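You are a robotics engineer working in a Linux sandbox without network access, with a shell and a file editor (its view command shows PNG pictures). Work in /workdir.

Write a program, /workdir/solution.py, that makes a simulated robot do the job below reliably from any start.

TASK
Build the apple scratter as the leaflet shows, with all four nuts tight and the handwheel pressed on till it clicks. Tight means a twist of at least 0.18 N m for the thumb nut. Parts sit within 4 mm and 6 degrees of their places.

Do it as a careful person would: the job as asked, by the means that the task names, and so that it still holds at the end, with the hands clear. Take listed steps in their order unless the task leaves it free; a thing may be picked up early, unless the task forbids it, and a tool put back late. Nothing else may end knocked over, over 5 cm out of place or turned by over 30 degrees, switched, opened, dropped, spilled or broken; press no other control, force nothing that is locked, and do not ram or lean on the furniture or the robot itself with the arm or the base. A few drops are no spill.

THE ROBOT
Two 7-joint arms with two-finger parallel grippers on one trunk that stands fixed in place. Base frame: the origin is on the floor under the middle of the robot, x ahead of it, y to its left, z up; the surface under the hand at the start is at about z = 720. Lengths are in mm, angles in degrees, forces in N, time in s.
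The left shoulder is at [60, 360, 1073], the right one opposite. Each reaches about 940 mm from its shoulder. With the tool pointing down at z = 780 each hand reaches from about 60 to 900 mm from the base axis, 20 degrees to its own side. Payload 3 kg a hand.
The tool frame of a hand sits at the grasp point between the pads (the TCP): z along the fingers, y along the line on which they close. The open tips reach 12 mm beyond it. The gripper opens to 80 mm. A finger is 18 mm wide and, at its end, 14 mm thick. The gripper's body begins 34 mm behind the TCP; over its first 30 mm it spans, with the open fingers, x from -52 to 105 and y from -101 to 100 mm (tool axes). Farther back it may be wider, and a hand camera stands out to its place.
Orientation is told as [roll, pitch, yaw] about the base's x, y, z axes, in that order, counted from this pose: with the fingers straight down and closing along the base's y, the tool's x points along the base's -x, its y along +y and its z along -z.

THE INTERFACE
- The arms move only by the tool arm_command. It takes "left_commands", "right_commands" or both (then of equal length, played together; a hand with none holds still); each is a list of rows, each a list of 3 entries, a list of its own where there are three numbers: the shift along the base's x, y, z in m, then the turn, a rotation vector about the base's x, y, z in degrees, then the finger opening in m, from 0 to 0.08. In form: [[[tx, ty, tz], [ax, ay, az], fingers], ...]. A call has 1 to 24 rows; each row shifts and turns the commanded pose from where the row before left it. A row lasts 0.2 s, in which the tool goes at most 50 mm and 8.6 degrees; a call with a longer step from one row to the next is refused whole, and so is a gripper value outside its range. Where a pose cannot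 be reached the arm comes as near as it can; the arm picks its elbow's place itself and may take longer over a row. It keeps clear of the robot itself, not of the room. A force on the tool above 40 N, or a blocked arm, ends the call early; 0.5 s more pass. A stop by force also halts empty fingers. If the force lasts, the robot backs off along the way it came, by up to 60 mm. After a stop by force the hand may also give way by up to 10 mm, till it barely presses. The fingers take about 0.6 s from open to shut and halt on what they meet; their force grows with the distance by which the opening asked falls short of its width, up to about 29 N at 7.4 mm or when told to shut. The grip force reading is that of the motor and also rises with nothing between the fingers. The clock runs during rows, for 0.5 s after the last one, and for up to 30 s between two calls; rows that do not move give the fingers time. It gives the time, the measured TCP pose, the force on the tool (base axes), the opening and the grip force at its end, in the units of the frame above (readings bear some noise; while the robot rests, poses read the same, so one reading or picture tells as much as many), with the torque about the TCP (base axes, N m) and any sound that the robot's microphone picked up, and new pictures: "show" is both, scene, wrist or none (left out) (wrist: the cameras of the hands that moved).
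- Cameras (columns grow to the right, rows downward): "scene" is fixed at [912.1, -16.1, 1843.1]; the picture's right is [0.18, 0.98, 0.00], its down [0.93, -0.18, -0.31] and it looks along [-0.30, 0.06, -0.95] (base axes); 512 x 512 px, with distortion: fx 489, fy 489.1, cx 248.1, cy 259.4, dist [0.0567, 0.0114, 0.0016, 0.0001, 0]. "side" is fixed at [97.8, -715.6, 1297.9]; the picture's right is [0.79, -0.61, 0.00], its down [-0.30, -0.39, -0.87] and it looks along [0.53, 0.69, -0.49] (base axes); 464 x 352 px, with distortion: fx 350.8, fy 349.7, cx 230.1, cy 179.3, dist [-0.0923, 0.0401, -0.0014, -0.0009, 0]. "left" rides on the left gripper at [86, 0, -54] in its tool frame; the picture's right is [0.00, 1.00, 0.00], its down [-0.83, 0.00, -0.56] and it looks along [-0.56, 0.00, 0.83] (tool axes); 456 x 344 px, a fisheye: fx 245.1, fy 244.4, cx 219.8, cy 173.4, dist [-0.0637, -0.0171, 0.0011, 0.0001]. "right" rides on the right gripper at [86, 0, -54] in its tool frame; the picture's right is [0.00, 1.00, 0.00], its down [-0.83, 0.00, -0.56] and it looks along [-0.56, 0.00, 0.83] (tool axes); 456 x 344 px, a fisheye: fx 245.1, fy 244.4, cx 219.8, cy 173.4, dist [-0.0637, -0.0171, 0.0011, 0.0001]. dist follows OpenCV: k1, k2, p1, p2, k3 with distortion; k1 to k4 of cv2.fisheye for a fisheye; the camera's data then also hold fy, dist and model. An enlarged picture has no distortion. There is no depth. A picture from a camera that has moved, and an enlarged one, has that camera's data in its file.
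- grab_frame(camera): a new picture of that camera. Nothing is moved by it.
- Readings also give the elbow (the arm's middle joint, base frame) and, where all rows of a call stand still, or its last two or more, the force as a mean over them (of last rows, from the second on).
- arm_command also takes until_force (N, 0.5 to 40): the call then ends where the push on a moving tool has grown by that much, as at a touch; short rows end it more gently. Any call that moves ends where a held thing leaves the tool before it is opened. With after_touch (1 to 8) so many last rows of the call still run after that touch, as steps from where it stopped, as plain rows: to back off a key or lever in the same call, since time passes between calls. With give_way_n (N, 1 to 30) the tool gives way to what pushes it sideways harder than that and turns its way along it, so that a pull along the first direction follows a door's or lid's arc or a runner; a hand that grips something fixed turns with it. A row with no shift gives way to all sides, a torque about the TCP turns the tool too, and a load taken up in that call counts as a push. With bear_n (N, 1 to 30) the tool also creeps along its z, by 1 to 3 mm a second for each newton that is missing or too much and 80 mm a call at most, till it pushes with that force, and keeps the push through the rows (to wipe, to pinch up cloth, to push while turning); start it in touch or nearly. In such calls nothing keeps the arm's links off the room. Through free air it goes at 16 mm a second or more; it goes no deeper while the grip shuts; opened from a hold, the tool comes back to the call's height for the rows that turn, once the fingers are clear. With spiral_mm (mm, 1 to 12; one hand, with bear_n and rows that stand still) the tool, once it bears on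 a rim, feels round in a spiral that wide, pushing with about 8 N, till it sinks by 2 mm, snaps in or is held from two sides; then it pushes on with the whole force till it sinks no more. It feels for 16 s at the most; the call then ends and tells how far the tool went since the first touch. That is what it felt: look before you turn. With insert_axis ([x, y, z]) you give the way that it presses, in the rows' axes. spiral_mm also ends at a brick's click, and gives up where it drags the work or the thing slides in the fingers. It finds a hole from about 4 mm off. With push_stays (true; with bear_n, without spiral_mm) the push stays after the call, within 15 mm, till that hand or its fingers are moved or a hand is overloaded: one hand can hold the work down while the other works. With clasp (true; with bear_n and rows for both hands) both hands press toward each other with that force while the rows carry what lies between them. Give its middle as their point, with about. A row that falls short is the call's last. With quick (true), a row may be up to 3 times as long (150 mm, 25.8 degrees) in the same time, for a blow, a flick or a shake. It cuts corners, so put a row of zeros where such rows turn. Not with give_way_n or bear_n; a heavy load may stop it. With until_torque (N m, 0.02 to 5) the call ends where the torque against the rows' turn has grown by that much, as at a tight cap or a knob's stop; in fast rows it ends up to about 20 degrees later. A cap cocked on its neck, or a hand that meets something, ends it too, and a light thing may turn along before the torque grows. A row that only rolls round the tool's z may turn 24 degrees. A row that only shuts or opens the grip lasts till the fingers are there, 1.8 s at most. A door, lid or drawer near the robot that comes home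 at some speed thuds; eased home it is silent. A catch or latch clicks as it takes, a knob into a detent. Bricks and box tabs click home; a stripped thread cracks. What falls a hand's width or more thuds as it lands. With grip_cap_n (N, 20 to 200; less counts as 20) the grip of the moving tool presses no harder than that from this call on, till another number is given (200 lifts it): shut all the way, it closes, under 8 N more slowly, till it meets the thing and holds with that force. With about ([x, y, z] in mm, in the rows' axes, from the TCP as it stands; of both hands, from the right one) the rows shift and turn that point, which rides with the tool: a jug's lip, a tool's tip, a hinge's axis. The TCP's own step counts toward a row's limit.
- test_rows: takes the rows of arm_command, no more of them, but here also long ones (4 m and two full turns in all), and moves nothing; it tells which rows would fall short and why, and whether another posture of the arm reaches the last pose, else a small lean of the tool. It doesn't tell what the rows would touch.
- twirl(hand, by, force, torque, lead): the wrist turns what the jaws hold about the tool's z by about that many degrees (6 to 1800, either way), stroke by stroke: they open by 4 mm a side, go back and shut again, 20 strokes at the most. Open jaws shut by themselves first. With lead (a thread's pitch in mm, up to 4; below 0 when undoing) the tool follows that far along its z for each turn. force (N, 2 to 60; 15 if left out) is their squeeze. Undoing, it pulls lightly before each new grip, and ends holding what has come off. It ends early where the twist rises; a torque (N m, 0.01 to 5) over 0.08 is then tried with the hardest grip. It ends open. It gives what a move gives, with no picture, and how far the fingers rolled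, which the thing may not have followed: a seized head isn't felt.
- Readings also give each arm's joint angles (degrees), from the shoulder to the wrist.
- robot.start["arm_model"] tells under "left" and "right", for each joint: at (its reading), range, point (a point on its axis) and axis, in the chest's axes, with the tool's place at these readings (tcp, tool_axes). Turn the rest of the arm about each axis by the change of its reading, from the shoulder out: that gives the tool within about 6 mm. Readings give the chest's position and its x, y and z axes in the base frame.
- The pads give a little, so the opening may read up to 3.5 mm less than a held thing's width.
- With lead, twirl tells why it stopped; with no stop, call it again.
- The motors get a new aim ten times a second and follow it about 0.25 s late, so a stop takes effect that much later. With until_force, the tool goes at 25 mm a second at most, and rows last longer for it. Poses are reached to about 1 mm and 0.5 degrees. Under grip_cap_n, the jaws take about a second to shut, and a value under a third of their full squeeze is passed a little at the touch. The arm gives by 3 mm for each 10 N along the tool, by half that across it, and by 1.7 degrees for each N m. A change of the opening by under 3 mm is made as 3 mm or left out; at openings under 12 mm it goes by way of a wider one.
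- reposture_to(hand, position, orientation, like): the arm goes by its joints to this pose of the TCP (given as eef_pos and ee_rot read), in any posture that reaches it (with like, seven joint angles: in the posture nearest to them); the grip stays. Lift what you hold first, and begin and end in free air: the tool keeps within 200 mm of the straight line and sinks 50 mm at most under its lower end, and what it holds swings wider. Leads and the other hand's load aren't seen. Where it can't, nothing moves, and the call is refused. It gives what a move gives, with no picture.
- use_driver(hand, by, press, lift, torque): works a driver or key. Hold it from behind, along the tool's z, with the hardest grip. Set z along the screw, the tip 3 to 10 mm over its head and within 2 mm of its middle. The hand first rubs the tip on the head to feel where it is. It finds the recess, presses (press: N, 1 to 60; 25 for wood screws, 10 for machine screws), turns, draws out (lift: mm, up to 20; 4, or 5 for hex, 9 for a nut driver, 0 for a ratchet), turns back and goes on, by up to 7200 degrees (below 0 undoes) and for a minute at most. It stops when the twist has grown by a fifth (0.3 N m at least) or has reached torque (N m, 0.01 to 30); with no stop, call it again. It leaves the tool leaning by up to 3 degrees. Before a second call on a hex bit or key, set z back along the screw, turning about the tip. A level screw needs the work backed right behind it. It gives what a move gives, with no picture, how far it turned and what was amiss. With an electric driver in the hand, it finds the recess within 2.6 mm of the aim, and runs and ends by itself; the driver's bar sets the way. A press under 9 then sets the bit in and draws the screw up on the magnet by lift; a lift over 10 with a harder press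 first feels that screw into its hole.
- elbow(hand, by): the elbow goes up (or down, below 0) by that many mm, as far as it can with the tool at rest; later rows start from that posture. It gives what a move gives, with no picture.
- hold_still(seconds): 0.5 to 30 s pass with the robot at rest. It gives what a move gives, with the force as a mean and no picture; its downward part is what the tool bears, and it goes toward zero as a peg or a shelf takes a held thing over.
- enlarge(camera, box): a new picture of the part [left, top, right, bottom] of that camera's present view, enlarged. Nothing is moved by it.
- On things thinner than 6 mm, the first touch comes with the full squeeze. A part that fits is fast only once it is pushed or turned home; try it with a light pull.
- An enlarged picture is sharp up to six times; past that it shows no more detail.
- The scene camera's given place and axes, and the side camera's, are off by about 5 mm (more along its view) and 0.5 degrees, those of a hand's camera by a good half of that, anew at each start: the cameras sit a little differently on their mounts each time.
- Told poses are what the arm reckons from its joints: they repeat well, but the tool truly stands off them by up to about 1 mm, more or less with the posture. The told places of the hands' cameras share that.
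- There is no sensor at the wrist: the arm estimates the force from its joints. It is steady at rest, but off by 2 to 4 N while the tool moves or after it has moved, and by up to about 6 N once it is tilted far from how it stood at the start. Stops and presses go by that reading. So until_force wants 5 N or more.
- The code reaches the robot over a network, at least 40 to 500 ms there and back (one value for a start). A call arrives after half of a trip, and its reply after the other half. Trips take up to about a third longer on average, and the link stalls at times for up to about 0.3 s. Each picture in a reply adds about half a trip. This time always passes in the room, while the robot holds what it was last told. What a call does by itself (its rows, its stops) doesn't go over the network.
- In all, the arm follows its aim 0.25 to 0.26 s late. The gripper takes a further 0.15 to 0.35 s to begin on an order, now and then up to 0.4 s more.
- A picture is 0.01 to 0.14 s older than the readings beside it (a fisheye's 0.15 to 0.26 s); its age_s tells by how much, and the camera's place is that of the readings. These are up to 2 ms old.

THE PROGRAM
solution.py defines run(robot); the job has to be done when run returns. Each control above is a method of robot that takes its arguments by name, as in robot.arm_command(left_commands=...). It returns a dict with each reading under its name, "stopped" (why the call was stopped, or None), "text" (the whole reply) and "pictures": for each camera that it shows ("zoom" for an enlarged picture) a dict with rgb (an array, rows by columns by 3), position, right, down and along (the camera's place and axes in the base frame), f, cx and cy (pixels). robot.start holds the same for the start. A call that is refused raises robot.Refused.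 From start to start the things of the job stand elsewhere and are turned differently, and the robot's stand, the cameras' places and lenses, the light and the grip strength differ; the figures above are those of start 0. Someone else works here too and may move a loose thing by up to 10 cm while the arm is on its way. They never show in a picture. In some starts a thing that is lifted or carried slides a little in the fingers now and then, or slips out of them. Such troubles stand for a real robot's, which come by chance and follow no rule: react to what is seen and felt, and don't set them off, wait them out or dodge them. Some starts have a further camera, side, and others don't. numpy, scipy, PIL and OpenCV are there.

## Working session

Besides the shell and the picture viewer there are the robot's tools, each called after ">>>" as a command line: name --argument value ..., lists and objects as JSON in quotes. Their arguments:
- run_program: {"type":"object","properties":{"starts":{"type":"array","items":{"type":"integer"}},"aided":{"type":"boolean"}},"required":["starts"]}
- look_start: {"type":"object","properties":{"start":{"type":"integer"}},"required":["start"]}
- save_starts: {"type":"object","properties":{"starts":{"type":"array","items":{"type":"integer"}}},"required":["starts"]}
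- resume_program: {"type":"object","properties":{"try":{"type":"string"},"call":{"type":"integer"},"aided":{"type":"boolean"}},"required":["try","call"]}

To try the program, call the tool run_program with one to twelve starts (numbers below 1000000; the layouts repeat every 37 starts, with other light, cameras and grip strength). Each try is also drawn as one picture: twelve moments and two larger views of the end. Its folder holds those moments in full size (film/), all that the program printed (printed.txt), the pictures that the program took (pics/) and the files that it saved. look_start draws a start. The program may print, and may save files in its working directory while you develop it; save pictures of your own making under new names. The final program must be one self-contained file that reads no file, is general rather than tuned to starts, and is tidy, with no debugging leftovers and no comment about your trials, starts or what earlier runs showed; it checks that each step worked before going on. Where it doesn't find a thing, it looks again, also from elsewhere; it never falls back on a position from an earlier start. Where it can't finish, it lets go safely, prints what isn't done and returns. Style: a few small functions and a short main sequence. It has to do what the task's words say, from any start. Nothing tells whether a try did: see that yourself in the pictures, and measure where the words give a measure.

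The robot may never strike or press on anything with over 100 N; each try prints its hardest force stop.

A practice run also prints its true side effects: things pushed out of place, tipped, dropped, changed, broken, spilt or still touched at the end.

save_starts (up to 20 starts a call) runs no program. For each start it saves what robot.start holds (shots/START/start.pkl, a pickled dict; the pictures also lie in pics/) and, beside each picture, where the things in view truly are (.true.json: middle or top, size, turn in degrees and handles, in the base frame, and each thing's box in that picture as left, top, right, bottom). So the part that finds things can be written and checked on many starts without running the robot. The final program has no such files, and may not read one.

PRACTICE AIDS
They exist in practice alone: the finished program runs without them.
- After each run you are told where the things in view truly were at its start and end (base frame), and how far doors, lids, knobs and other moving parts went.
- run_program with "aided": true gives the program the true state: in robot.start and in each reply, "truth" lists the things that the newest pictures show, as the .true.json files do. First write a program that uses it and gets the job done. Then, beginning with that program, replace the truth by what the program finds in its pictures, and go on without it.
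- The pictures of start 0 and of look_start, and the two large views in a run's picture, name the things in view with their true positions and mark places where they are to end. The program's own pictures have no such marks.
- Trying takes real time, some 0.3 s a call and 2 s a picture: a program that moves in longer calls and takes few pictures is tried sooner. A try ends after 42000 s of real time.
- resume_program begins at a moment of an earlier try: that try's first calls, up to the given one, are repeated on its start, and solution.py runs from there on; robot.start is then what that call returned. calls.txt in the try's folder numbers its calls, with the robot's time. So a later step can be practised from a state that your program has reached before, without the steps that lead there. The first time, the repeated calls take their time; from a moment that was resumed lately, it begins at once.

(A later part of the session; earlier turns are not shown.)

>>> run_program --starts '[75,76,77,78,79,80,81,82,83,84,85,88]'

```text
start 75: the program ran to its end; ended at 3095 s after 1496 calls; force stops 0; side effects: none; picture: runs/026_start75/film.png
truly, at the start (base frame, mm): scratter base middle [550.0, 0.0, 801.0], turned -78.0 degrees; pulp dish middle [655.0, 433.0, 735.0], turned -121.0 degrees; oak cheek middle [555.0, 153.0, 770.0], turned -93.0 degrees; top rail middle [546.0, -150.0, 731.0], turned -90.0 degrees; bronze bush middle [355.0, -71.0, 733.0], turned -122.0 degrees; oak cheek middle [575.0, 206.0, 770.0], turned 92.0 degrees; top rail middle [628.0, -227.0, 731.0], turned -94.0 degrees; bronze bush middle [486.0, -286.0, 733.0], turned -120.0 degrees; breast board middle [550.0, 300.0, 768.0], turned 0.0 degrees; breast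 board middle [550.0, 260.0, 768.0], turned 0.0 degrees; studded drum middle [741.0, 209.0, 758.0], turned 180.0 degrees; green hopper middle [525.0, -425.0, 751.0], turned 89.0 degrees; thumb nut middle [721.0, -57.0, 731.0], turned -161.0 degrees; thumb nut middle [849.0, 239.0, 731.0], turned -64.0 degrees; thumb nut middle [589.0, -292.0, 731.0], turned -79.0 degrees; thumb nut middle [794.0, -47.0, 731.0], turned -93.0 degrees
truly, at the end (base frame, mm): scratter base middle [550.0, 0.0, 801.0], turned -78.0 degrees; pulp dish middle [551.0, 0.0, 750.0], turned 102.0 degrees; oak cheek middle [564.0, -58.0, 790.0], turned -78.0 degrees; top rail middle [480.0, 481.0, 731.0], turned -45.0 degrees; bronze bush middle [564.0, -58.0, 827.0], turned -78.0 degrees; oak cheek middle [538.0, 59.0, 790.0], turned 102.0 degrees; top rail middle [628.0, -227.0, 731.0], turned -94.0 degrees; bronze bush middle [538.0, 59.0, 827.0], turned -78.0 degrees; breast board middle [588.0, 9.0, 820.0], turned -78.0 degrees; breast board middle [436.0, -179.0, 738.0], turned 60.0 degrees; studded drum middle [741.0, 209.0, 758.0], turned 180.0 degrees; green hopper middle [525.0, -425.0, 751.0], turned 89.0 degrees; thumb nut middle [340.0, 121.0, 731.0], turned -147.0 degrees; thumb nut middle [391.0, -202.0, 731.0], turned 19.0 degrees; thumb nut middle [589.0, -292.0, 731.0], turned -79.0 degrees; thumb nut middle [720.0, -500.0, 731.0], turned 69.0 degrees
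Trouble: the left hand was stopped: stopped in row 16 (left hand): the held thing left the tool; the commanded pose is now the measured one
Trouble: the right hand was stopped: stopped in row 13 (right hand): the held thing left the tool; the commanded pose is now the measured one
Trouble: no way to take a board to its place
Trouble: no way to take a board to its place
Trouble: no way to take a board to its place
Trouble: no way to take a board to its place
Trouble: no way to take a board to its place
Trouble: no way to take a board to its place
Trouble: the board is not where it was
Trouble: no way to take a board to its place
Not done: board, drum, rail, rail, hopper, nut, nut, nut, nut, wheel

start 76: the program ran to its end; ended at 2068 s after 910 calls; force stops 0; side effects: none; picture: runs/026_start76/film.png
truly, at the start (base frame, mm): scratter base middle [517.0, 21.0, 801.0], turned -95.0 degrees; pulp dish middle [468.0, 455.0, 735.0], turned -83.0 degrees; oak cheek middle [559.0, 154.0, 770.0], turned -90.0 degrees; top rail middle [568.0, -203.0, 731.0], turned -64.0 degrees; bronze bush middle [492.0, -286.0, 733.0], turned -104.0 degrees; oak cheek middle [575.0, 200.0, 770.0], turned 88.0 degrees; top rail middle [370.0, -251.0, 731.0], turned 165.0 degrees; bronze bush middle [523.0, -108.0, 733.0], turned -20.0 degrees; breast board middle [550.0, 300.0, 768.0], turned 0.0 degrees; breast board middle [550.0, 260.0, 768.0], turned 0.0 degrees; studded drum middle [741.0, 209.0, 758.0], turned 180.0 degrees; green hopper middle [613.0, -434.0, 751.0], turned -12.0 degrees; thumb nut middle [718.0, -159.0, 731.0], turned 180.0 degrees; thumb nut middle [659.0, 289.0, 731.0], turned 56.0 degrees; thumb nut middle [736.0, 13.0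, 731.0], turned -16.0 degrees; thumb nut middle [754.0, -71.0, 731.0], turned 29.0 degrees
truly, at the end (base frame, mm): scratter base middle [520.0, 21.0, 801.0], turned -98.0 degrees; pulp dish middle [521.0, 21.0, 750.0], turned 82.0 degrees; oak cheek middle [530.0, 81.0, 790.0], turned 82.0 degrees; top rail middle [513.0, -38.0, 851.0], turned 82.0 degrees; bronze bush middle [511.0, -37.0, 827.0], turned 81.0 degrees; oak cheek middle [511.0, -37.0, 790.0], turned -98.0 degrees; top rail middle [529.0, 81.0, 851.0], turned -98.0 degrees; bronze bush middle [530.0, 82.0, 827.0], turned -98.0 degrees; breast board middle [483.0, 27.0, 820.0], turned -99.0 degrees; breast board middle [558.0, 18.0, 820.0], turned -99.0 degrees; studded drum middle [518.0, 6.0, 833.0], turned 171.0 degrees; green hopper middle [519.0, 21.0, 893.0], turned 82.0 degrees; thumb nut middle [591.0, -49.0, 881.0], turned -85.0 degrees; thumb nut middle [450.0, 92.0, 881.0], turned 30.0 degrees; thumb nut middle [433.0, -27.0, 881.0], turned -7.0 degrees; thumb nut middle [608.0, 70.0, 881.0], turned 146.0 degrees
The scratter is built.

start 77: the program ran to its end; ended at 2529 s after 1050 calls; force stops 1, the hardest at 40 N; side effects: none; picture: runs/026_start77/film.png
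truly, at the start (base frame, mm): scratter base middle [621.0, 11.0, 801.0], turned -92.0 degrees; pulp dish middle [540.0, 424.0, 735.0], turned -109.0 degrees; oak cheek middle [611.0, 141.0, 770.0], turned -90.0 degrees; top rail middle [711.0, -124.0, 731.0], turned -96.0 degrees; bronze bush middle [427.0, -306.0, 733.0], turned -82.0 degrees; oak cheek middle [611.0, 201.0, 770.0], turned 86.0 degrees; top rail middle [601.0, -179.0, 731.0], turned -88.0 degrees; bronze bush middle [445.0, 29.0, 733.0], turned 105.0 degrees; breast board middle [600.0, 300.0, 768.0], turned 0.0 degrees; breast board middle [600.0, 260.0, 768.0], turned 0.0 degrees; studded drum middle [791.0, 209.0, 758.0], turned 180.0 degrees; green hopper middle [611.0, -373.0, 751.0], turned -83.0 degrees; thumb nut middle [847.0, -44.0, 731.0], turned -20.0 degrees; thumb nut middle [829.0, 31.0, 731.0], turned -49.0 degrees; thumb nut middle [793.0, -69.0, 731.0], turned -105.0 degrees; thumb nut middle [607.0, -251.0, 731.0], turned 137.0 degrees
truly, at the end (base frame, mm): scratter base middle [621.0, 9.0, 801.0], turned -94.0 degrees; pulp dish middle [621.0, 10.0, 750.0], turned 86.0 degrees; oak cheek middle [625.0, 69.0, 790.0], turned 86.0 degrees; top rail middle [617.0, -50.0, 851.0], turned 86.0 degrees; bronze bush middle [617.0, -51.0, 827.0], turned -94.0 degrees; oak cheek middle [617.0, -51.0, 790.0], turned -94.0 degrees; top rail middle [625.0, 68.0, 851.0], turned -94.0 degrees; bronze bush middle [626.0, 69.0, 827.0], turned 86.0 degrees; breast board middle [583.0, 11.0, 820.0], turned -94.0 degrees; breast board middle [659.0, 7.0, 820.0], turned -94.0 degrees; studded drum middle [620.0, -8.0, 833.0], turned 176.0 degrees; green hopper middle [622.0, 10.0, 893.0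], turned -94.0 degrees; thumb nut middle [545.0, 74.0, 881.0], turned 16.0 degrees; thumb nut middle [705.0, 64.0, 881.0], turned -76.0 degrees; thumb nut middle [537.0, -45.0, 881.0], turned -136.0 degrees; thumb nut middle [697.0, -56.0, 881.0], turned -117.0 degrees
Trouble: the fingers missed the bush
The scratter is built.

start 78: the program ran to its end; ended at 2861 s after 1195 calls; force stops 0; side effects: none; picture: runs/026_start78/film.png
truly, at the start (base frame, mm): scratter base middle [632.0, 49.0, 801.0], turned -92.0 degrees; pulp dish middle [502.0, 472.0, 735.0], turned 122.0 degrees; oak cheek middle [538.0, 188.0, 770.0], turned -93.0 degrees; top rail middle [624.0, -121.0, 731.0], turned -60.0 degrees; bronze bush middle [784.0, -352.0, 733.0], turned 145.0 degrees; oak cheek middle [573.0, 251.0, 770.0], turned 81.0 degrees; top rail middle [376.0, 60.0, 731.0], turned -48.0 degrees; bronze bush middle [482.0, -308.0, 733.0], turned 69.0 degrees; breast board middle [600.0, 350.0, 768.0], turned 0.0 degrees; breast board middle [600.0, 310.0, 768.0], turned 0.0 degrees; studded drum middle [791.0, 259.0, 758.0], turned 180.0 degrees; green hopper middle [654.0, -301.0, 751.0], turned -2.0 degrees; thumb nut middle [833.0, -97.0, 731.0], turned -113.0 degrees; thumb nut middle [707.0, 259.0, 731.0], turned 69.0 degrees; thumb nut middle [826.0, -9.0, 731.0], turned -155.0 degrees; thumb nut middle [792.0, 66.0, 731.0], turned 15.0 degrees
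truly, at the end (base frame, mm): scratter base middle [631.0, 50.0, 801.0], turned -92.0 degrees; pulp dish middle [631.0, 49.0, 750.0], turned -92.0 degrees; oak cheek middle [634.0, 110.0, 790.0], turned 88.0 degrees; top rail middle [630.0, -10.0, 851.0], turned -91.0 degrees; bronze bush middle [630.0, -10.0, 827.0], turned -92.0 degrees; oak cheek middle [630.0, -10.0, 790.0], turned -92.0 degrees; top rail middle [633.0, 110.0, 851.0], turned 88.0 degrees; bronze bush middle [633.0, 110.0, 827.0], turned 88.0 degrees; breast board middle [594.0, 52.0, 820.0], turned -92.0 degrees; breast board middle [670.0, 49.0, 820.0], turned -92.0 degrees; studded drum middle [632.0, 33.0, 833.0], turned 178.0 degrees; green hopper middle [632.0, 50.0, 893.0], turned 88.0 degrees; thumb nut middle [549.0, -8.0, 881.0], turned -71.0 degrees; thumb nut middle [713.0, 107.0, 881.0], turned -72.0 degrees; thumb nut middle [553.0, 112.0, 881.0], turned -40.0 degrees; thumb nut middle [709.0, -13.0, 881.0], turned 0.0 degrees
Trouble: the right hand was stopped: stopped in row 4 (right hand): the held thing left the tool; the commanded pose is now the measured one
Trouble: the right hand was stopped: stopped in row 5 (right hand): the held thing left the tool; the commanded pose is now the measured one
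Trouble: the left hand was stopped: stopped in row 7 (left hand): the held thing left the tool; the commanded pose is now the measured one
Trouble: the right hand falls short
The scratter is built.

start 79: the program ran to its end; ended at 2375 s after 1005 calls; force stops 0; side effects: none; picture: runs/026_start79/film.png
truly, at the start (base frame, mm): scratter base middle [616.0, 113.0, 801.0], turned -99.0 degrees; pulp dish middle [587.0, 562.0, 735.0], turned 24.0 degrees; oak cheek middle [632.0, 247.0, 770.0], turned -83.0 degrees; top rail middle [415.0, -243.0, 731.0], turned 53.0 degrees; bronze bush middle [454.0, 55.0, 733.0], turned 47.0 degrees; oak cheek middle [617.0, 307.0, 770.0], turned 85.0 degrees; top rail middle [576.0, -106.0, 731.0], turned -79.0 degrees; bronze bush middle [787.0, 8.0, 733.0], turned 14.0 degrees; breast board middle [600.0, 400.0, 768.0], turned 0.0 degrees; breast board middle [600.0, 360.0, 768.0], turned 0.0 degrees; studded drum middle [791.0, 309.0, 758.0], turned 180.0 degrees; green hopper middle [624.0, -274.0, 751.0], turned -7.0 degrees; thumb nut middle [760.0, -65.0, 731.0], turned -65.0 degrees; thumb nut middle [848.0, 174.0, 731.0], turned -126.0 degrees; thumb nut middle [617.0, -42.0, 731.0], turned 49.0 degrees; thumb nut middle [865.0, -53.0, 731.0], turned 64.0 degrees
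truly, at the end (base frame, mm): scratter base middle [617.0, 114.0, 801.0], turned -101.0 degrees; pulp dish middle [617.0, 113.0, 750.0], turned -101.0 degrees; oak cheek middle [629.0, 173.0, 790.0], turned 79.0 degrees; top rail middle [629.0, 172.0, 851.0], turned 79.0 degrees; bronze bush middle [605.0, 55.0, 827.0], turned 79.0 degrees; oak cheek middle [604.0, 55.0, 790.0], turned -101.0 degrees; top rail middle [605.0, 55.0, 851.0], turned -101.0 degrees; bronze bush middle [629.0, 173.0, 827.0], turned -101.0 degrees; breast board middle [580.0, 121.0, 820.0], turned -102.0 degrees; breast board middle [654.0, 107.0, 820.0], turned -102.0 degrees; studded drum middle [614.0, 97.0, 833.0], turned 168.0 degrees; green hopper middle [617.0, 113.0, 893.0], turned 79.0 degrees; thumb nut middle [684.0, 40.0, 881.0], turned -6.0 degrees; thumb nut middle [527.0, 70.0, 881.0], turned 51.0 degrees; thumb nut middle [549.0, 188.0, 881.0], turned -55.0 degrees; thumb nut middle [707.0, 157.0, 881.0], turned 78.0 degrees
The scratter is built.

start 80: the program ran to its end; ended at 2833 s after 1266 calls; force stops 0; side effects: none; picture: runs/026_start80/film.png
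truly, at the start (base frame, mm): scratter base middle [590.0, -46.0, 801.0], turned -87.0 degrees; pulp dish middle [645.0, 421.0, 735.0], turned 141.0 degrees; oak cheek middle [513.0, 86.0, 770.0], turned -89.0 degrees; top rail middle [550.0, -205.0, 731.0], turned -87.0 degrees; bronze bush middle [428.0, -317.0, 733.0], turned -20.0 degrees; oak cheek middle [571.0, 167.0, 770.0], turned 89.0 degrees; top rail middle [791.0, -59.0, 731.0], turned -2.0 degrees; bronze bush middle [444.0, -453.0, 733.0], turned -46.0 degrees; breast board middle [550.0, 250.0, 768.0], turned 0.0 degrees; breast board middle [550.0, 210.0, 768.0], turned 0.0 degrees; studded drum middle [741.0, 159.0, 758.0], turned 180.0 degrees; green hopper middle [585.0, -378.0, 751.0], turned 5.0 degrees; thumb nut middle [807.0, 151.0, 731.0], turned 71.0 degrees; thumb nut middle [642.0, 89.0, 731.0], turned 79.0 degrees; thumb nut middle [770.0, -203.0, 731.0], turned 102.0 degrees; thumb nut middle [399.0, -63.0, 731.0], turned -39.0 degrees
truly, at the end (base frame, mm): scratter base middle [584.0, -43.0, 801.0], turned -89.0 degrees; pulp dish middle [585.0, -43.0, 750.0], turned 91.0 degrees; oak cheek middle [585.0, -102.0, 790.0], turned -90.0 degrees; top rail middle [584.0, 18.0, 851.0], turned -90.0 degrees; bronze bush middle [585.0, -102.0, 827.0], turned -90.0 degrees; oak cheek middle [584.0, 18.0, 790.0], turned 90.0 degrees; top rail middle [584.0, -102.0, 851.0], turned -89.0 degrees; bronze bush middle [584.0, 19.0, 827.0], turned -90.0 degrees; breast board middle [547.0, -41.0, 820.0], turned -90.0 degrees; breast board middle [622.0, -41.0, 820.0], turned 90.0 degrees; studded drum middle [584.0, -59.0, 833.0], turned -180.0 degrees; green hopper middle [585.0, -42.0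, 893.0], turned 91.0 degrees; thumb nut middle [664.0, 18.0, 881.0], turned -83.0 degrees; thumb nut middle [665.0, -102.0, 881.0], turned -105.0 degrees; thumb nut middle [505.0, -103.0, 881.0], turned 130.0 degrees; thumb nut middle [504.0, 17.0, 881.0], turned -66.0 degrees
Trouble: the right hand was stopped: stopped in row 7 (right hand): the held thing left the tool; the commanded pose is now the measured one
Trouble: the right hand was stopped: stopped in row 21 (right hand): the held thing left the tool; the commanded pose is now the measured one
Trouble: the nut is not where it was
Trouble: the right hand was stopped: stopped in row 8 (right hand): the held thing left the tool; the commanded pose is now the measured one
Trouble: the left hand was stopped: stopped in row 5 (left hand): the held thing left the tool; the commanded pose is now the measured one
The scratter is built.

start 81: the program ran to its end; ended at 2278 s after 1046 calls; force stops 0; side effects: none; picture: runs/026_start81/film.png
truly, at the start (base frame, mm): scratter base middle [629.0, 19.0, 801.0], turned -87.0 degrees; pulp dish middle [753.0, 399.0, 735.0], turned 126.0 degrees; oak cheek middle [613.0, 153.0, 770.0], turned -88.0 degrees; top rail middle [439.0, 35.0, 731.0], turned 170.0 degrees; bronze bush middle [463.0, -246.0, 733.0], turned -6.0 degrees; oak cheek middle [638.0, 202.0, 770.0], turned 91.0 degrees; top rail middle [579.0, -193.0, 731.0], turned -6.0 degrees; bronze bush middle [819.0, -34.0, 733.0], turned 168.0 degrees; breast board middle [600.0, 300.0, 768.0], turned 0.0 degrees; breast board middle [600.0, 260.0, 768.0], turned 0.0 degrees; studded drum middle [791.0, 209.0, 758.0], turned 180.0 degrees; green hopper middle [654.0,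 -443.0, 751.0], turned -170.0 degrees; thumb nut middle [796.0, 40.0, 731.0], turned -12.0 degrees; thumb nut middle [794.0, -91.0, 731.0], turned 17.0 degrees; thumb nut middle [520.0, -126.0, 731.0], turned 99.0 degrees; thumb nut middle [523.0, -352.0, 731.0], turned 161.0 degrees
truly, at the end (base frame, mm): scratter base middle [629.0, 19.0, 801.0], turned -86.0 degrees; pulp dish middle [628.0, 18.0, 750.0], turned -86.0 degrees; oak cheek middle [625.0, 78.0, 790.0], turned 94.0 degrees; top rail middle [626.0, 78.0, 851.0], turned 94.0 degrees; bronze bush middle [633.0, -42.0, 827.0], turned -86.0 degrees; oak cheek middle [633.0, -41.0, 790.0], turned -86.0 degrees; top rail middle [633.0, -42.0, 851.0], turned -86.0 degrees; bronze bush middle [625.0, 78.0, 827.0], turned -86.0 degrees; breast board middle [591.0, 15.0, 820.0], turned -87.0 degrees; breast board middle [666.0, 21.0, 820.0], turned -86.0 degrees; studded drum middle [630.0, 1.0, 833.0], turned -176.0 degrees; green hopper middle [629.0, 19.0, 893.0], turned -86.0 degrees; thumb nut middle [712.0, -36.0, 881.0], turned -2.0 degrees; thumb nut middle [545.0, 74.0, 881.0], turned 129.0 degrees; thumb nut middle [553.0, -46.0, 881.0], turned 157.0 degrees; thumb nut middle [705.0, 83.0, 881.0], turned -49.0 degrees
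Trouble: the bush is not where it was
The scratter is built.

start 82: the program ran to its end; ended at 2179 s after 983 calls; force stops 1, the hardest at 40 N; side effects: none; picture: runs/026_start82/film.png
truly, at the start (base frame, mm): scratter base middle [592.0, -75.0, 801.0], turned -92.0 degrees; pulp dish middle [610.0, 366.0, 735.0], turned -150.0 degrees; oak cheek middle [578.0, 65.0, 770.0], turned -79.0 degrees; top rail middle [357.0, -73.0, 731.0], turned 2.0 degrees; bronze bush middle [717.0, -261.0, 733.0], turned 11.0 degrees; oak cheek middle [589.0, 163.0, 770.0], turned 95.0 degrees; top rail middle [591.0, -257.0, 731.0], turned -90.0 degrees; bronze bush middle [310.0, -294.0, 733.0], turned 19.0 degrees; breast board middle [550.0, 250.0, 768.0], turned 0.0 degrees; breast board middle [550.0, 210.0, 768.0], turned 0.0 degrees; studded drum middle [741.0, 159.0, 758.0], turned 180.0 degrees; green hopper middle [635.0, -419.0, 751.0], turned 150.0 degrees; thumb nut middle [709.0, -206.0, 731.0], turned 135.0 degrees; thumb nut middle [755.0, -93.0, 731.0], turned -15.0 degrees; thumb nut middle [626.0, -211.0, 731.0], turned -9.0 degrees; thumb nut middle [781.0, -251.0, 731.0], turned 54.0 degrees
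truly, at the end (base frame, mm): scratter base middle [591.0, -73.0, 801.0], turned -93.0 degrees; pulp dish middle [591.0, -74.0, 750.0], turned 87.0 degrees; oak cheek middle [594.0, -13.0, 790.0], turned 87.0 degrees; top rail middle [593.0, -14.0, 851.0], turned 87.0 degrees; bronze bush middle [594.0, -13.0, 827.0], turned 87.0 degrees; oak cheek middle [588.0, -133.0, 790.0], turned -93.0 degrees; top rail middle [588.0, -133.0, 851.0], turned 87.0 degrees; bronze bush middle [588.0, -133.0, 827.0], turned -93.0 degrees; breast board middle [553.0, -71.0, 820.0], turned -93.0 degrees; breast board middle [629.0, -74.0, 820.0], turned 87.0 degrees; studded drum middle [590.0, -90.0, 833.0], turned 177.0 degrees; green hopper middle [591.0, -73.0, 893.0], turned -93.0 degrees; thumb nut middle [508.0, -129.0, 881.0], turned 172.0 degrees; thumb nut middle [514.0, -9.0, 881.0], turned -93.0 degrees; thumb nut middle [674.0, -17.0, 881.0], turned -147.0 degrees; thumb nut middle [668.0, -137.0, 881.0], turned 147.0 degrees
The scratter is built.

start 83: the program ran to its end; ended at 2467 s after 1063 calls; force stops 0; side effects: none; picture: runs/026_start83/film.png
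truly, at the start (base frame, mm): scratter base middle [577.0, 115.0, 801.0], turned -91.0 degrees; pulp dish middle [383.0, 473.0, 735.0], turned 180.0 degrees; oak cheek middle [593.0, 242.0, 770.0], turned -94.0 degrees; top rail middle [687.0, -31.0, 731.0], turned -105.0 degrees; bronze bush middle [406.0, 187.0, 733.0], turned -85.0 degrees; oak cheek middle [571.0, 294.0, 770.0], turned 94.0 degrees; top rail middle [469.0, -189.0, 731.0], turned -163.0 degrees; bronze bush middle [626.0, -175.0, 733.0], turned -129.0 degrees; breast board middle [550.0, 400.0, 768.0], turned 0.0 degrees; breast board middle [550.0, 360.0, 768.0], turned 0.0 degrees; studded drum middle [741.0, 309.0, 758.0], turned 180.0 degrees; green hopper middle [659.0, -365.0, 751.0], turned 89.0 degrees; thumb nut middle [720.0, -123.0, 731.0], turned 144.0 degrees; thumb nut middle [804.0, 174.0, 731.0], turned -118.0 degrees; thumb nut middle [543.0, -95.0, 731.0], turned 131.0 degrees; thumb nut middle [555.0, -23.0, 731.0], turned 75.0 degrees
truly, at the end (base frame, mm): scratter base middle [573.0, 113.0, 801.0], turned -92.0 degrees; pulp dish middle [574.0, 112.0, 750.0], turned 88.0 degrees; oak cheek middle [576.0, 172.0, 790.0], turned 88.0 degrees; top rail middle [571.0, 52.0, 851.0], turned 88.0 degrees; bronze bush middle [576.0, 173.0, 827.0], turned -92.0 degrees; oak cheek middle [571.0, 52.0, 790.0], turned -92.0 degrees; top rail middle [576.0, 172.0, 851.0], turned -92.0 degrees; bronze bush middle [571.0, 52.0, 827.0], turned -92.0 degrees; breast board middle [536.0, 113.0, 820.0], turned -92.0 degrees; breast board middle [612.0, 110.0, 820.0], turned -92.0 degrees; studded drum middle [573.0, 95.0, 833.0], turned 178.0 degrees; green hopper middle [574.0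, 112.0, 893.0], turned 88.0 degrees; thumb nut middle [655.0, 170.0, 881.0], turned 34.0 degrees; thumb nut middle [650.0, 50.0, 881.0], turned 52.0 degrees; thumb nut middle [490.0, 56.0, 881.0], turned 175.0 degrees; thumb nut middle [495.0, 176.0, 881.0], turned -112.0 degrees
Trouble: the fingers missed the bush
Trouble: the left hand was stopped: stopped in row 7 (left hand): the held thing left the tool; the commanded pose is now the measured one
Trouble: the right hand was stopped: stopped in row 10 (right hand): the held thing left the tool; the commanded pose is now the measured one
The scratter is built.

start 84: the program ran to its end; ended at 2427 s after 979 calls; force stops 0; side effects: none; picture: runs/026_start84/film.png
truly, at the start (base frame, mm): scratter base middle [561.0, -35.0, 801.0], turned -89.0 degrees; pulp dish middle [454.0, 409.0, 735.0], turned 27.0 degrees; oak cheek middle [594.0, 83.0, 770.0], turned -87.0 degrees; top rail middle [397.0, 31.0, 731.0], turned 167.0 degrees; bronze bush middle [485.0, -163.0, 733.0], turned 136.0 degrees; oak cheek middle [593.0, 157.0, 770.0], turned 85.0 degrees; top rail middle [629.0, -171.0, 731.0], turned -77.0 degrees; bronze bush middle [401.0, -269.0, 733.0], turned -94.0 degrees; breast board middle [550.0, 250.0, 768.0], turned 0.0 degrees; breast board middle [550.0, 210.0, 768.0], turned 0.0 degrees; studded drum middle [741.0, 159.0, 758.0], turned 180.0 degrees; green hopper middle [596.0, -384.0, 751.0], turned 21.0 degrees; thumb nut middle [759.0, -239.0, 731.0], turned -68.0 degrees; thumb nut middle [728.0, -21.0, 731.0], turned -148.0 degrees; thumb nut middle [714.0, -96.0, 731.0], turned -121.0 degrees; thumb nut middle [800.0, -25.0, 731.0], turned 113.0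 degrees
truly, at the end (base frame, mm): scratter base middle [560.0, -34.0, 801.0], turned -90.0 degrees; pulp dish middle [561.0, -34.0, 750.0], turned -90.0 degrees; oak cheek middle [561.0, 27.0, 790.0], turned 90.0 degrees; top rail middle [561.0, 27.0, 851.0], turned 90.0 degrees; bronze bush middle [561.0, -93.0, 827.0], turned 90.0 degrees; oak cheek middle [560.0, -93.0, 790.0], turned -90.0 degrees; top rail middle [560.0, -93.0, 851.0], turned 90.0 degrees; bronze bush middle [561.0, 28.0, 827.0], turned -90.0 degrees; breast board middle [522.0, -33.0, 820.0], turned -90.0 degrees; breast board middle [599.0, -33.0, 820.0], turned 90.0 degrees; studded drum middle [561.0, -50.0, 833.0], turned 180.0 degrees; green hopper middle [561.0, -33.0, 893.0], turned 90.0 degrees; thumb nut middle [640.0, -94.0, 881.0], turned 35.0 degrees; thumb nut middle [480.0, 26.0, 881.0], turned -37.0 degrees; thumb nut middle [640.0, 26.0, 881.0], turned 6.0 degrees; thumb nut middle [480.0, -94.0, 881.0], turned 150.0 degrees
The scratter is built.

start 85: the program ran to its end; ended at 2698 s after 1258 calls; force stops 0; side effects: none; picture: runs/026_start85/film.png
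truly, at the start (base frame, mm): scratter base middle [512.0, 4.0, 801.0], turned 77.0 degrees; pulp dish middle [549.0, 411.0, 735.0], turned 20.0 degrees; oak cheek middle [605.0, 147.0, 770.0], turned -93.0 degrees; top rail middle [615.0, -137.0, 731.0], turned -92.0 degrees; bronze bush middle [456.0, -371.0, 733.0], turned 160.0 degrees; oak cheek middle [598.0, 211.0, 770.0], turned 83.0 degrees; top rail middle [685.0, -201.0, 731.0], turned -78.0 degrees; bronze bush middle [380.0, -215.0, 733.0], turned 21.0 degrees; breast board middle [600.0, 300.0, 768.0], turned 0.0 degrees; breast board middle [600.0, 260.0, 768.0], turned 0.0 degrees; studded drum middle [791.0, 209.0, 758.0], turned 180.0 degrees; green hopper middle [623.0, -370.0, 751.0], turned 18.0 degrees; thumb nut middle [719.0, 20.0, 731.0], turned 146.0 degrees; thumb nut middle [771.0, -11.0, 731.0], turned 3.0 degrees; thumb nut middle [753.0, -102.0, 731.0], turned -144.0 degrees; thumb nut middle [810.0, -121.0, 731.0], turned 122.0 degrees
truly, at the end (base frame, mm): scratter base middle [509.0, 4.0, 801.0], turned 77.0 degrees; pulp dish middle [509.0, 3.0, 750.0], turned -103.0 degrees; oak cheek middle [522.0, 62.0, 790.0], turned 77.0 degrees; top rail middle [522.0, 63.0, 851.0], turned 77.0 degrees; bronze bush middle [522.0, 63.0, 827.0], turned -103.0 degrees; oak cheek middle [495.0, -55.0, 790.0], turned -103.0 degrees; top rail middle [495.0, -54.0, 851.0], turned 77.0 degrees; bronze bush middle [496.0, -55.0, 827.0], turned 77.0 degrees; breast board middle [472.0, 12.0, 820.0], turned -103.0 degrees; breast board middle [546.0, -5.0, 820.0], turned -103.0 degrees; studded drum middle [513.0, 21.0, 833.0], turned 167.0 degrees; green hopper middle [509.0, 5.0, 893.0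], turned 77.0 degrees; thumb nut middle [417.0, -36.0, 881.0], turned -106.0 degrees; thumb nut middle [573.0, -72.0, 881.0], turned -164.0 degrees; thumb nut middle [600.0, 45.0, 881.0], turned -43.0 degrees; thumb nut middle [444.0, 81.0, 881.0], turned 39.0 degrees
Trouble: the left hand was stopped: stopped in row 6 (left hand): the held thing left the tool; the commanded pose is now the measured one
Trouble: the hopper does not go in
Trouble: the right hand was stopped: stopped in row 9 (right hand): the held thing left the tool; the commanded pose is now the measured one
The scratter is built.

start 88: the program ran to its end; ended at 3262 s after 1292 calls; force stops 0; side effects: none; picture: runs/026_start88/film.png
truly, at the start (base frame, mm): scratter base middle [597.0, 52.0, 801.0], turned -88.0 degrees; pulp dish middle [642.0, 506.0, 735.0], turned 4.0 degrees; oak cheek middle [612.0, 203.0, 770.0], turned -89.0 degrees; top rail middle [686.0, -73.0, 731.0], turned -82.0 degrees; bronze bush middle [455.0, -237.0, 733.0], turned 40.0 degrees; oak cheek middle [675.0, 250.0, 770.0], turned 88.0 degrees; top rail middle [502.0, -142.0, 731.0], turned 88.0 degrees; bronze bush middle [850.0, -262.0, 733.0], turned 178.0 degrees; breast board middle [650.0, 350.0, 768.0], turned 0.0 degrees; breast board middle [650.0, 310.0, 768.0], turned 0.0 degrees; studded drum middle [841.0, 259.0, 758.0], turned 180.0 degrees; green hopper middle [663.0, -282.0, 751.0], turned -1.0 degrees; thumb nut middle [743.0, 15.0, 731.0], turned 17.0 degrees; thumb nut middle [770.0, 336.0, 731.0], turned -46.0 degrees; thumb nut middle [812.0, 19.0, 731.0], turned -150.0 degrees; thumb nut middle [864.0, -139.0, 731.0], turned 75.0 degrees
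truly, at the end (base frame, mm): scratter base middle [603.0, 59.0, 801.0], turned -88.0 degrees; pulp dish middle [604.0, 60.0, 750.0], turned -87.0 degrees; oak cheek middle [600.0, 119.0, 790.0], turned 93.0 degrees; top rail middle [606.0, 0.0, 851.0], turned 93.0 degrees; bronze bush middle [605.0, 0.0, 827.0], turned 92.0 degrees; oak cheek middle [606.0, 0.0, 790.0], turned -87.0 degrees; top rail middle [600.0, 120.0, 851.0], turned 92.0 degrees; bronze bush middle [600.0, 120.0, 827.0], turned -87.0 degrees; breast board middle [566.0, 58.0, 820.0], turned -88.0 degrees; breast board middle [641.0, 62.0, 820.0], turned -87.0 degrees; studded drum middle [603.0, 45.0, 833.0], turned -178.0 degrees; green hopper middle [602.0, 59.0, 893.0], turned 92.0 degrees; thumb nut middle [525.0, -4.0, 881.0], turned 65.0 degrees; thumb nut middle [680.0, 123.0, 881.0], turned 166.0 degrees; thumb nut middle [685.0, 3.0, 881.0], turned -126.0 degrees; thumb nut middle [521.0, 116.0, 881.0], turned 112.0 degrees
Trouble: the right hand falls short
Trouble: the right hand falls short
Trouble: no way to take a wheel to its place
Trouble: no way to take a wheel to its place
Trouble: no way to take a wheel to its place
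Trouble: no way to take a wheel to its place
Trouble: no way to take a wheel to its place
Trouble: no way to take a wheel to its place
Trouble: no way to take a wheel to its place
Trouble: no way to take a wheel to its place
Not done: wheel
```

```bash
cd /workdir; python3 /tmp/steps.py 026_start75 026_start88 | cut -c1-330 | grep '==\|!!\|{BEST\|STOP:s\| S [a-z]* [lr] '; grep 'GUESSES\|BEST' runs/026_start75/log.txt | cut -c1-200 | head -12;  grep 'STAGE wheel\|FOUND\|TROUBLE\|BEST' runs/026_start88/log.txt | cut -c1-220 | head -12
```

```text
== 026_start75
53 98s S nut r 11.1 | sight 0.85 f.91 f.92 | sight 0.88
79 173s S rail l 9.7 {drift 29 -> 2 } | sight 0.91 f.94 f.94 S | sight 0.89
107 243s S nut r 8.4 | sight 0.82 f.88(1.3) f.94 | sight 0.90
138 313s S nut l 7.1 | sight 0.88 f.91 f.91 | sight 0.84
394 848s F board l 6.1 | sight 0.86 f.96 STOP:stopped in row 16 (left hand): the held thing left the tool; the comma !!in travel the left hand was stopped: stopped in row 16 (left hand): the held thing left the tool; the commanded pose is now the measured one {BEST board (605.3 129.1 724.6 | 90.0 0.0 145.6) m=0.84/1.69}
448 952s S board r 8.0 {drift 34 -> 5 } | sight 0.79 f.93 {drift -30 -> 1} f.85 S | sight 0.76
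480 1031s F board r 5.8 | sight 0.85 f.85 STOP:stopped in row 13 (right hand): the held thing left the tool; the comm !!in travel the right hand was stopped: stopped in row 13 (right hand): the held thing left the tool; the commanded pose is now the measured one {BEST board (474.0 -202.7 724.0 | 90.0 -0.0 -118.8) m=0.44/1.75} {d
629 1347s F board l 6.0 | sight 0.85 f.95 f.90 a.75 a.74 a.74 f.89 <56.2> S f.90 <0.7> seen 0.90 -0.2 -0.1 -0.0 !!in next_move no way to take a board to its place {BEST board (473.7 -203.4 724.0 | 90.0 -0.0 -119.3) m=0.42/1.74} {BEST board (539.8 -1.0 853.6 | 90.0 0.0 101.2) m=0.37/2.03} {BEST board (388.0 -155.7 728.0 | 0.0 0.0
1357 2818s F board l 0.1 | sight 0.00 !!in pick the board is not where it was {BEST board (473.8 -202.9 724.0 | 90.0 0.0 -118.5) m=0.44/1.75} {BEST board (974.2 -580.3 773.5 | -158.1 90.0 0.0) m=0.25/1.88} {BEST board (587.9 -38.7 792.8 | -102.0 90.0 0.0) m=0.37/0.82} {BEST board (475.7 -204.3 724.1 | 90.0 -0.0 -119.0) m=0.41/1.
== 026_start88
54 107s S nut l 9.9 | sight 0.81 f.89 f.93 S | sight 0.85
77 180s S nut r 7.5 | sight 0.84 f.92 f.93 S | sight 0.87
106 250s S bush r 7.1 | sight 0.89 f.89(4.0) f.92 S | sight 0.94
135 319s S nut r 3.8 | sight 0.82 f.92 f.94 S | sight 0.86
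161 383s S wheel r -1.1 {drift -38 -> -} | sight 0.72 STOP:stopped in row 6 (right hand): the arm was blocked (hand on something  STOP:stopped in row 4 (right hand): the arm was blocked; the commanded pose !!in pick the right hand falls short {BEST wheel (942.9 -251.3 721.0 | 0.0 0.0 -84.3) m=0.69/1.90}
224 546s S wheel r -5.2 {drift -47 -> 3} {drift -25 -> -} | sight 0.70 STOP:stopped in row 2 (right hand): the arm was blocked; the commanded pose !!in pick the right hand falls short {BEST wheel (943.1 -251.0 721.1 | 0.0 0.0 -84.2) m=0.69/1.89}
1047 2630s F nut l 5.2 {drift 26 -> 4 } | sight 0.85 f.91 f.92 a.70 a.72 a.71 S <10.8> {SPIRAL time_s:} STOP:stopped in row 4 (left hand): it sank and bears again, or is held from f.90 <7.8>
1090 2728s T [60. 8  !!in next_move no way to take a wheel to its place !!in next_move no way to take a wheel to its place !!in next_move no way to take a wheel to its place !!in next_move no way to take a wheel to its place !!in next_move no way to take a wheel to its place !!in next_move no way to take a wheel to its place !!i
[433 921s] GUESSES board 0.83(629,162,0,90) 0.58(611,174,0,90) 0.53(629,183,0,90) 0.49(548,312,0,0) 0.48(560,306,0,90) 0.46(539,306,0,90)
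[448 952s] BEST board (605.3 129.1 724.6 | 90.0 0.0 145.6) m=0.84/1.69
[525 1136s] GUESSES board 0.75(434,-180,0,90) 0.57(425,-198,0,90) 0.55(434,-159,0,90) 0.54(551,312,0,0) 0.46(530,312,0,0) 0.40(572,312,0,0)
[538 1167s] BEST board (474.0 -202.7 724.0 | 90.0 -0.0 -118.8) m=0.44/1.75
[551 1193s] BEST board (551.0 300.2 728.8 | -0.2 0.6 179.8) m=0.74/1.41
[566 1222s] BEST board (482.9 -193.5 773.5 | 118.8 90.0 0.0) m=0.17/2.05
[589 1265s] GUESSES board 0.74(437,-177,0,90) 0.57(428,-195,0,90) 0.53(437,-156,0,90) 0.51(551,312,0,0) 0.44(929,-561,0,90) 0.42(530,312,0,0)
[601 1295s] BEST board (474.1 -202.5 724.0 | 90.0 0.0 -118.3) m=0.45/1.75
[615 1321s] BEST board (548.0 304.8 720.1 | 0.0 -0.0 -0.2) m=0.42/0.81
[629 1347s] BEST board (918.8 -537.1 727.8 | 0.0 -0.0 90.0) m=0.37/1.85
[697 1481s] GUESSES board 0.79(440,-180,0,90) 0.61(431,-198,0,90) 0.58(449,-162,0,90) 0.47(584,-6,120,0) 0.46(578,39,120,90) 0.44(389,-153,0,90)
[711 1508s] BEST board (473.7 -203.4 724.0 | 90.0 -0.0 -119.3) m=0.42/1.74
[54 107s] FOUND [] built 0 base (597.3 52.5 719.7 | 0.0 0.0 -87.9) hopper(663,-282,-1) cheek(676,250,88) cheek(613,203,-89) dish(645,505,4) board(651,310,-0) board(651,350,-0) drum(843,275,-91) rail(501,-140,88) rail(686
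[161 383s] STAGE wheel right score -1.1 from (942.2 -251.7 719.9 | 0.0 0.0 -84.0) tool (907.5 -267.2 736.1 | 0.0 47.0 -156.0) open 16 l47 o0 c0 t0 to (398.3 -400.0 720.0 | 0.0 0.0 0.0)
[183 451s] TROUBLE in pick the right hand falls short
[224 546s] BEST wheel (942.9 -251.3 721.0 | 0.0 0.0 -84.3) m=0.69/1.90
[224 546s] FOUND [] built 0 base (597.7 52.9 719.5 | 0.0 0.0 -87.8) hopper(663,-282,-1) cheek(676,250,88) cheek(613,203,-89) dish(645,505,4) board(651,310,-0) board(651,350,-0) drum(843,275,-91) rail(501,-140,88) rail(68
[224 546s] STAGE wheel right score -5.2 from (942.9 -251.3 721.0 | 0.0 0.0 -84.3) tool (908.0 -266.5 737.2 | -0.0 47.0 -156.3) open 16 l47 o0 c0 t0 to (398.3 -400.0 720.0 | 0.0 0.0 0.0)
[245 620s] TROUBLE in pick the right hand falls short
[282 702s] BEST wheel (943.1 -251.0 721.1 | 0.0 0.0 -84.2) m=0.69/1.89
[282 702s] FOUND [] built 0 base (597.6 52.4 720.1 | 0.0 0.0 -87.9) hopper(663,-282,-1) cheek(676,250,88) cheek(613,203,-89) dish(645,505,4) board(651,310,-0) board(651,350,-0) drum(843,275,-91) rail(501,-140,88) rail(68
[1121 2911s] TROUBLE in next_move no way to take a wheel to its place
[1146 2956s] FOUND [] built 15 base (603.3 59.3 719.9 | 0.0 0.0 -87.6) wheel(943,-251,-84) leaflet(948,51,1) rack(651,310,-0) rack(651,350,-0) cradle(843,275,-91)
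[1146 2956s] TROUBLE in next_move no way to take a wheel to its place
```

```bash
cd /workdir; python3 /tmp/steps.py 026_start{77,78,80,81,82,83,85} | cut -c1-400 | grep '==\|!!\|{BEST\|STOP:s\|REFUSED'
```

```text
== 026_start77
344 718s F bush r 3.5 {drift -11 -> -} {drift -13 -> -} | sight 0.92 !!in pick the fingers missed the bush {BEST bush (463.7 -368.6 721.4 | 0.0 -0.0 96.7) m=0.80/1.53}
692 1371s F nut l 6.3 {drift 27 -> 2 } | sight 0.88 f.93 f.91 a.69 a.70 a.70 S <10.5> {SPIRAL time_s:} STOP:stopped in row 4 (left hand): it sank and bears again, or is held from f.92(1.6) <8.4>
975 2367s F wheel r 7.1 {drift 33 -> 2 } | sight 0.79 STOP:stopped in row 1 (right hand): the force on the tool passed its limit  f.78(3.1) {drift 51 -> 0 } f.81 a.69 a.69 a.69 f.81 <16.5> f.80 <1.2> STOP:None heard snap F [-1.0, 17.5, 3.3] T [-0.28, -0.28, 0.36] at [628.6, 
== 026_start78
347 753s F bush r 4.2 | sight 0.88 f.89(1.2) STOP:stopped in row 4 (right hand): the held thing left the tool; the comma !!in travel the right hand was stopped: stopped in row 4 (right hand): the held thing left the tool; the commanded pose is now the measured one {BEST bush (417.2 -91.2 720.5 | -0.0 -0.0 71.9) m=0.71/1.63}
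594 1248s F rail r 4.9 | sight 0.83 f.91(2.1) STOP:stopped in row 5 (right hand): the held thing left the tool; the comma !!in travel the right hand was stopped: stopped in row 5 (right hand): the held thing left the tool; the commanded pose is now the measured one {drift 69 -> 17} {BEST rail (370.2 73.8 720.9 | -0.0 0.0 130.6) m=0.80/1.76}
875 2021s F nut l 7.8 | sight 0.82 f.93(1.4) STOP:stopped in row 7 (left hand): the held thing left the tool; the comman !!in travel the left hand was stopped: stopped in row 7 (left hand): the held thing left the tool; the commanded pose is now the measured one {BEST nut (679.4 452.0 720.7 | -0.0 -0.0 -0.0) m=0.82/1.45}
993 2353s F nut l 7.2 | sight 0.84 f.93 f.92 a.69 a.70 a.73 S <11.3> {SPIRAL time_s:} STOP:stopped in row 4 (left hand): it sank and bears again, or is held from f.91 <7.7>
1064 2588s F wheel r 8.5 | sight 0.70 f.38(9.0) {drift 25 -> 1 } f.34(11.6) STOP:stopped in row 5 (right hand): the arm was blocked; the commanded pose !!in carry_out the right hand falls short !!in travel the right hand falls short {BEST wheel (805.6 -217.7 721.9 | -0.0 -0.0 94.3) m=0.67/2.00}
== 026_start80
54 88s S nut r 11.1 | sight 0.84 STOP:stopped in row 7 (right hand): the held thing left the tool; the comma !!in pick the right hand was stopped: stopped in row 7 (right hand): the held thing left the tool; the commanded pose is now the measured one {BEST nut (769.4 -201.8 721.2 | 0.0 -0.0 -0.0) m=0.80/1.43}
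111 220s S nut r 11.0 | sight 0.79 f.88 STOP:stopped in row 21 (right hand): the held thing left the tool; the comm !!in travel the right hand was stopped: stopped in row 21 (right hand): the held thing left the tool; the commanded pose is now the measured one {BEST nut (365.7 -139.4 733.2 | -19.7 -90.0 0.0) m=0.75/1.66}
223 498s S nut r 8.8 | sight 0.17 !!in pick the nut is not where it was {BEST nut (723.3 61.7 720.3 | -0.0 -0.0 0.0) m=0.79/1.36}
350 748s S rail r 4.9 | sight 0.75 STOP:stopped in row 8 (right hand): the held thing left the tool; the comma !!in pick the right hand was stopped: stopped in row 8 (right hand): the held thing left the tool; the commanded pose is now the measured one {BEST rail (767.4 -56.5 720.5 | 0.0 0.0 172.7) m=0.82/2.05}
430 900s F dish l 7.1 | sight 0.68 f.80 STOP:stopped in row 5 (left hand): the held thing left the tool; the comman !!in travel the left hand was stopped: stopped in row 5 (left hand): the held thing left the tool; the commanded pose is now the measured one {BEST dish (636.4 431.4 720.0 | 0.0 0.0 140.3) m=0.78/2.03}
== 026_start81
 {drift 99 -> 7 } {drift -13 -> -} {BEST rail (439.2 34.5 720.0 | 0.0 0.0 169.5) m=0.89/1.62}
180 354s S bush r 0.7 | sight 0.10 !!in pick the bush is not where it was {BEST bush (859.6 -77.0 720.6 | -0.0 0.0 165.7) m=0.78/1.73}
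== 026_start82
856 1848s F nut r 3.7 | sight 0.85 f.93 f.94 a.69 a.71 a.71 S <10.3> {SPIRAL time_s:} STOP:stopped in row 4 (right hand): it sank and bears again, or is held fro f.93 <7.2>
920 2058s F wheel r 3.7 {drift 31 -> -0} | sight 0.78 STOP:stopped in row 1 (right hand): the force on the tool passed its limit  f.77(2.5) {drift 29 -> 0 } f.80 a.51(4.6) a.69(2.6) a.68 f.81 <16.8> f.79 <1.4> STOP:None heard snap F [-1.5, 18.7, 6.4] T [0.06, -0.1, 0.01] at [598.8, 11
== 026_start83
231 454s F bush r 5.9 {drift 37 -> -0} | sight 0.90 !!in pick the fingers missed the bush {drift 60 -> 2 } {BEST bush (438.7 129.8 721.0 | -0.0 0.0 95.0) m=0.75/1.69}
324 648s F bush l 5.9 | sight 0.92 f.90 STOP:stopped in row 7 (left hand): the held thing left the tool; the comman !!in travel the left hand was stopped: stopped in row 7 (left hand): the held thing left the tool; the commanded pose is now the measured one {BEST bush (615.1 -134.1 720.6 | -0.0 0.0 48.2) m=0.74/1.32}
737 1550s F nut r 8.4 | sight 0.81 f.92 STOP:stopped in row 10 (right hand): the held thing left the tool; the comm !!in travel the right hand was stopped: stopped in row 10 (right hand): the held thing left the tool; the commanded pose is now the measured one {BEST nut (616.8 -153.6 720.5 | 0.0 -0.0 0.0) m=0.76/1.46}
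792 1650s F nut l 8.8 | sight 0.81 f.92 f.91 a.76 a.78 a.77 S <11.0> {SPIRAL time_s:} STOP:stopped in row 4 (left hand): it sank and bears again, or is held from f.93 <7.8>
866 1895s F nut l 7.8 | sight 0.85 f.91 f.92 a.72 a.74 a.74 S <10.0> {SPIRAL time_s:} STOP:stopped in row 4 (left hand): it sank and bears again, or is held from f.92 <7.1>
== 026_start85
72 142s S cheek l 10.8 | sight 0.91 f.86 STOP:stopped in row 6 (left hand): the held thing left the tool; the comman !!in travel the left hand was stopped: stopped in row 6 (left hand): the held thing left the tool; the commanded pose is now the measured one {BEST cheek (797.9 200.1 815.1 | -90.0 -0.0 -0.4) m=0.29/1.41} {BEST cheek (420.9 212.9 720.1 | 0.0 0.0 -31.6) m=0.87/1.55}
659 1223s F hopper r 6.5 | sight 0.74 f.58 f.64 a.56(3.1) a.52 a.54 S f.63 <20.1> <20.1> f.63 a.51 a.54 S f.64 <20.4> <20.4> f.64 a.57 a.53 S f.64 <20.5> <20.5> f.64 a.53 a.53 S f.64 <20.1> <20.1> f.64 a.54 a.52 S f.65 <20.4> <20.4> f.65 a.53 a.53 S f.66 <20.6> <20.6> f.66 !!in carry_out the hopper does not go in f.61 S | sight 0.74
923 1765s F nut r 8.0 | sight 0.84 f.92 STOP:stopped in row 9 (right hand): the held thing left the tool; the comma !!in travel the right hand was stopped: stopped in row 9 (right hand): the held thing left the tool; the commanded pose is now the measured one {BEST nut (718.8 -468.3 720.8 | 0.0 -0.0 0.0) m=0.78/1.44}
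974 1847s F nut r 7.8 | sight 0.82 f.90 f.94 a.71 a.72 a.72 S <11.1> {SPIRAL time_s:} STOP:stopped in row 4 (right hand): it sank and bears again, or is held fro f.93 <7.8>
```

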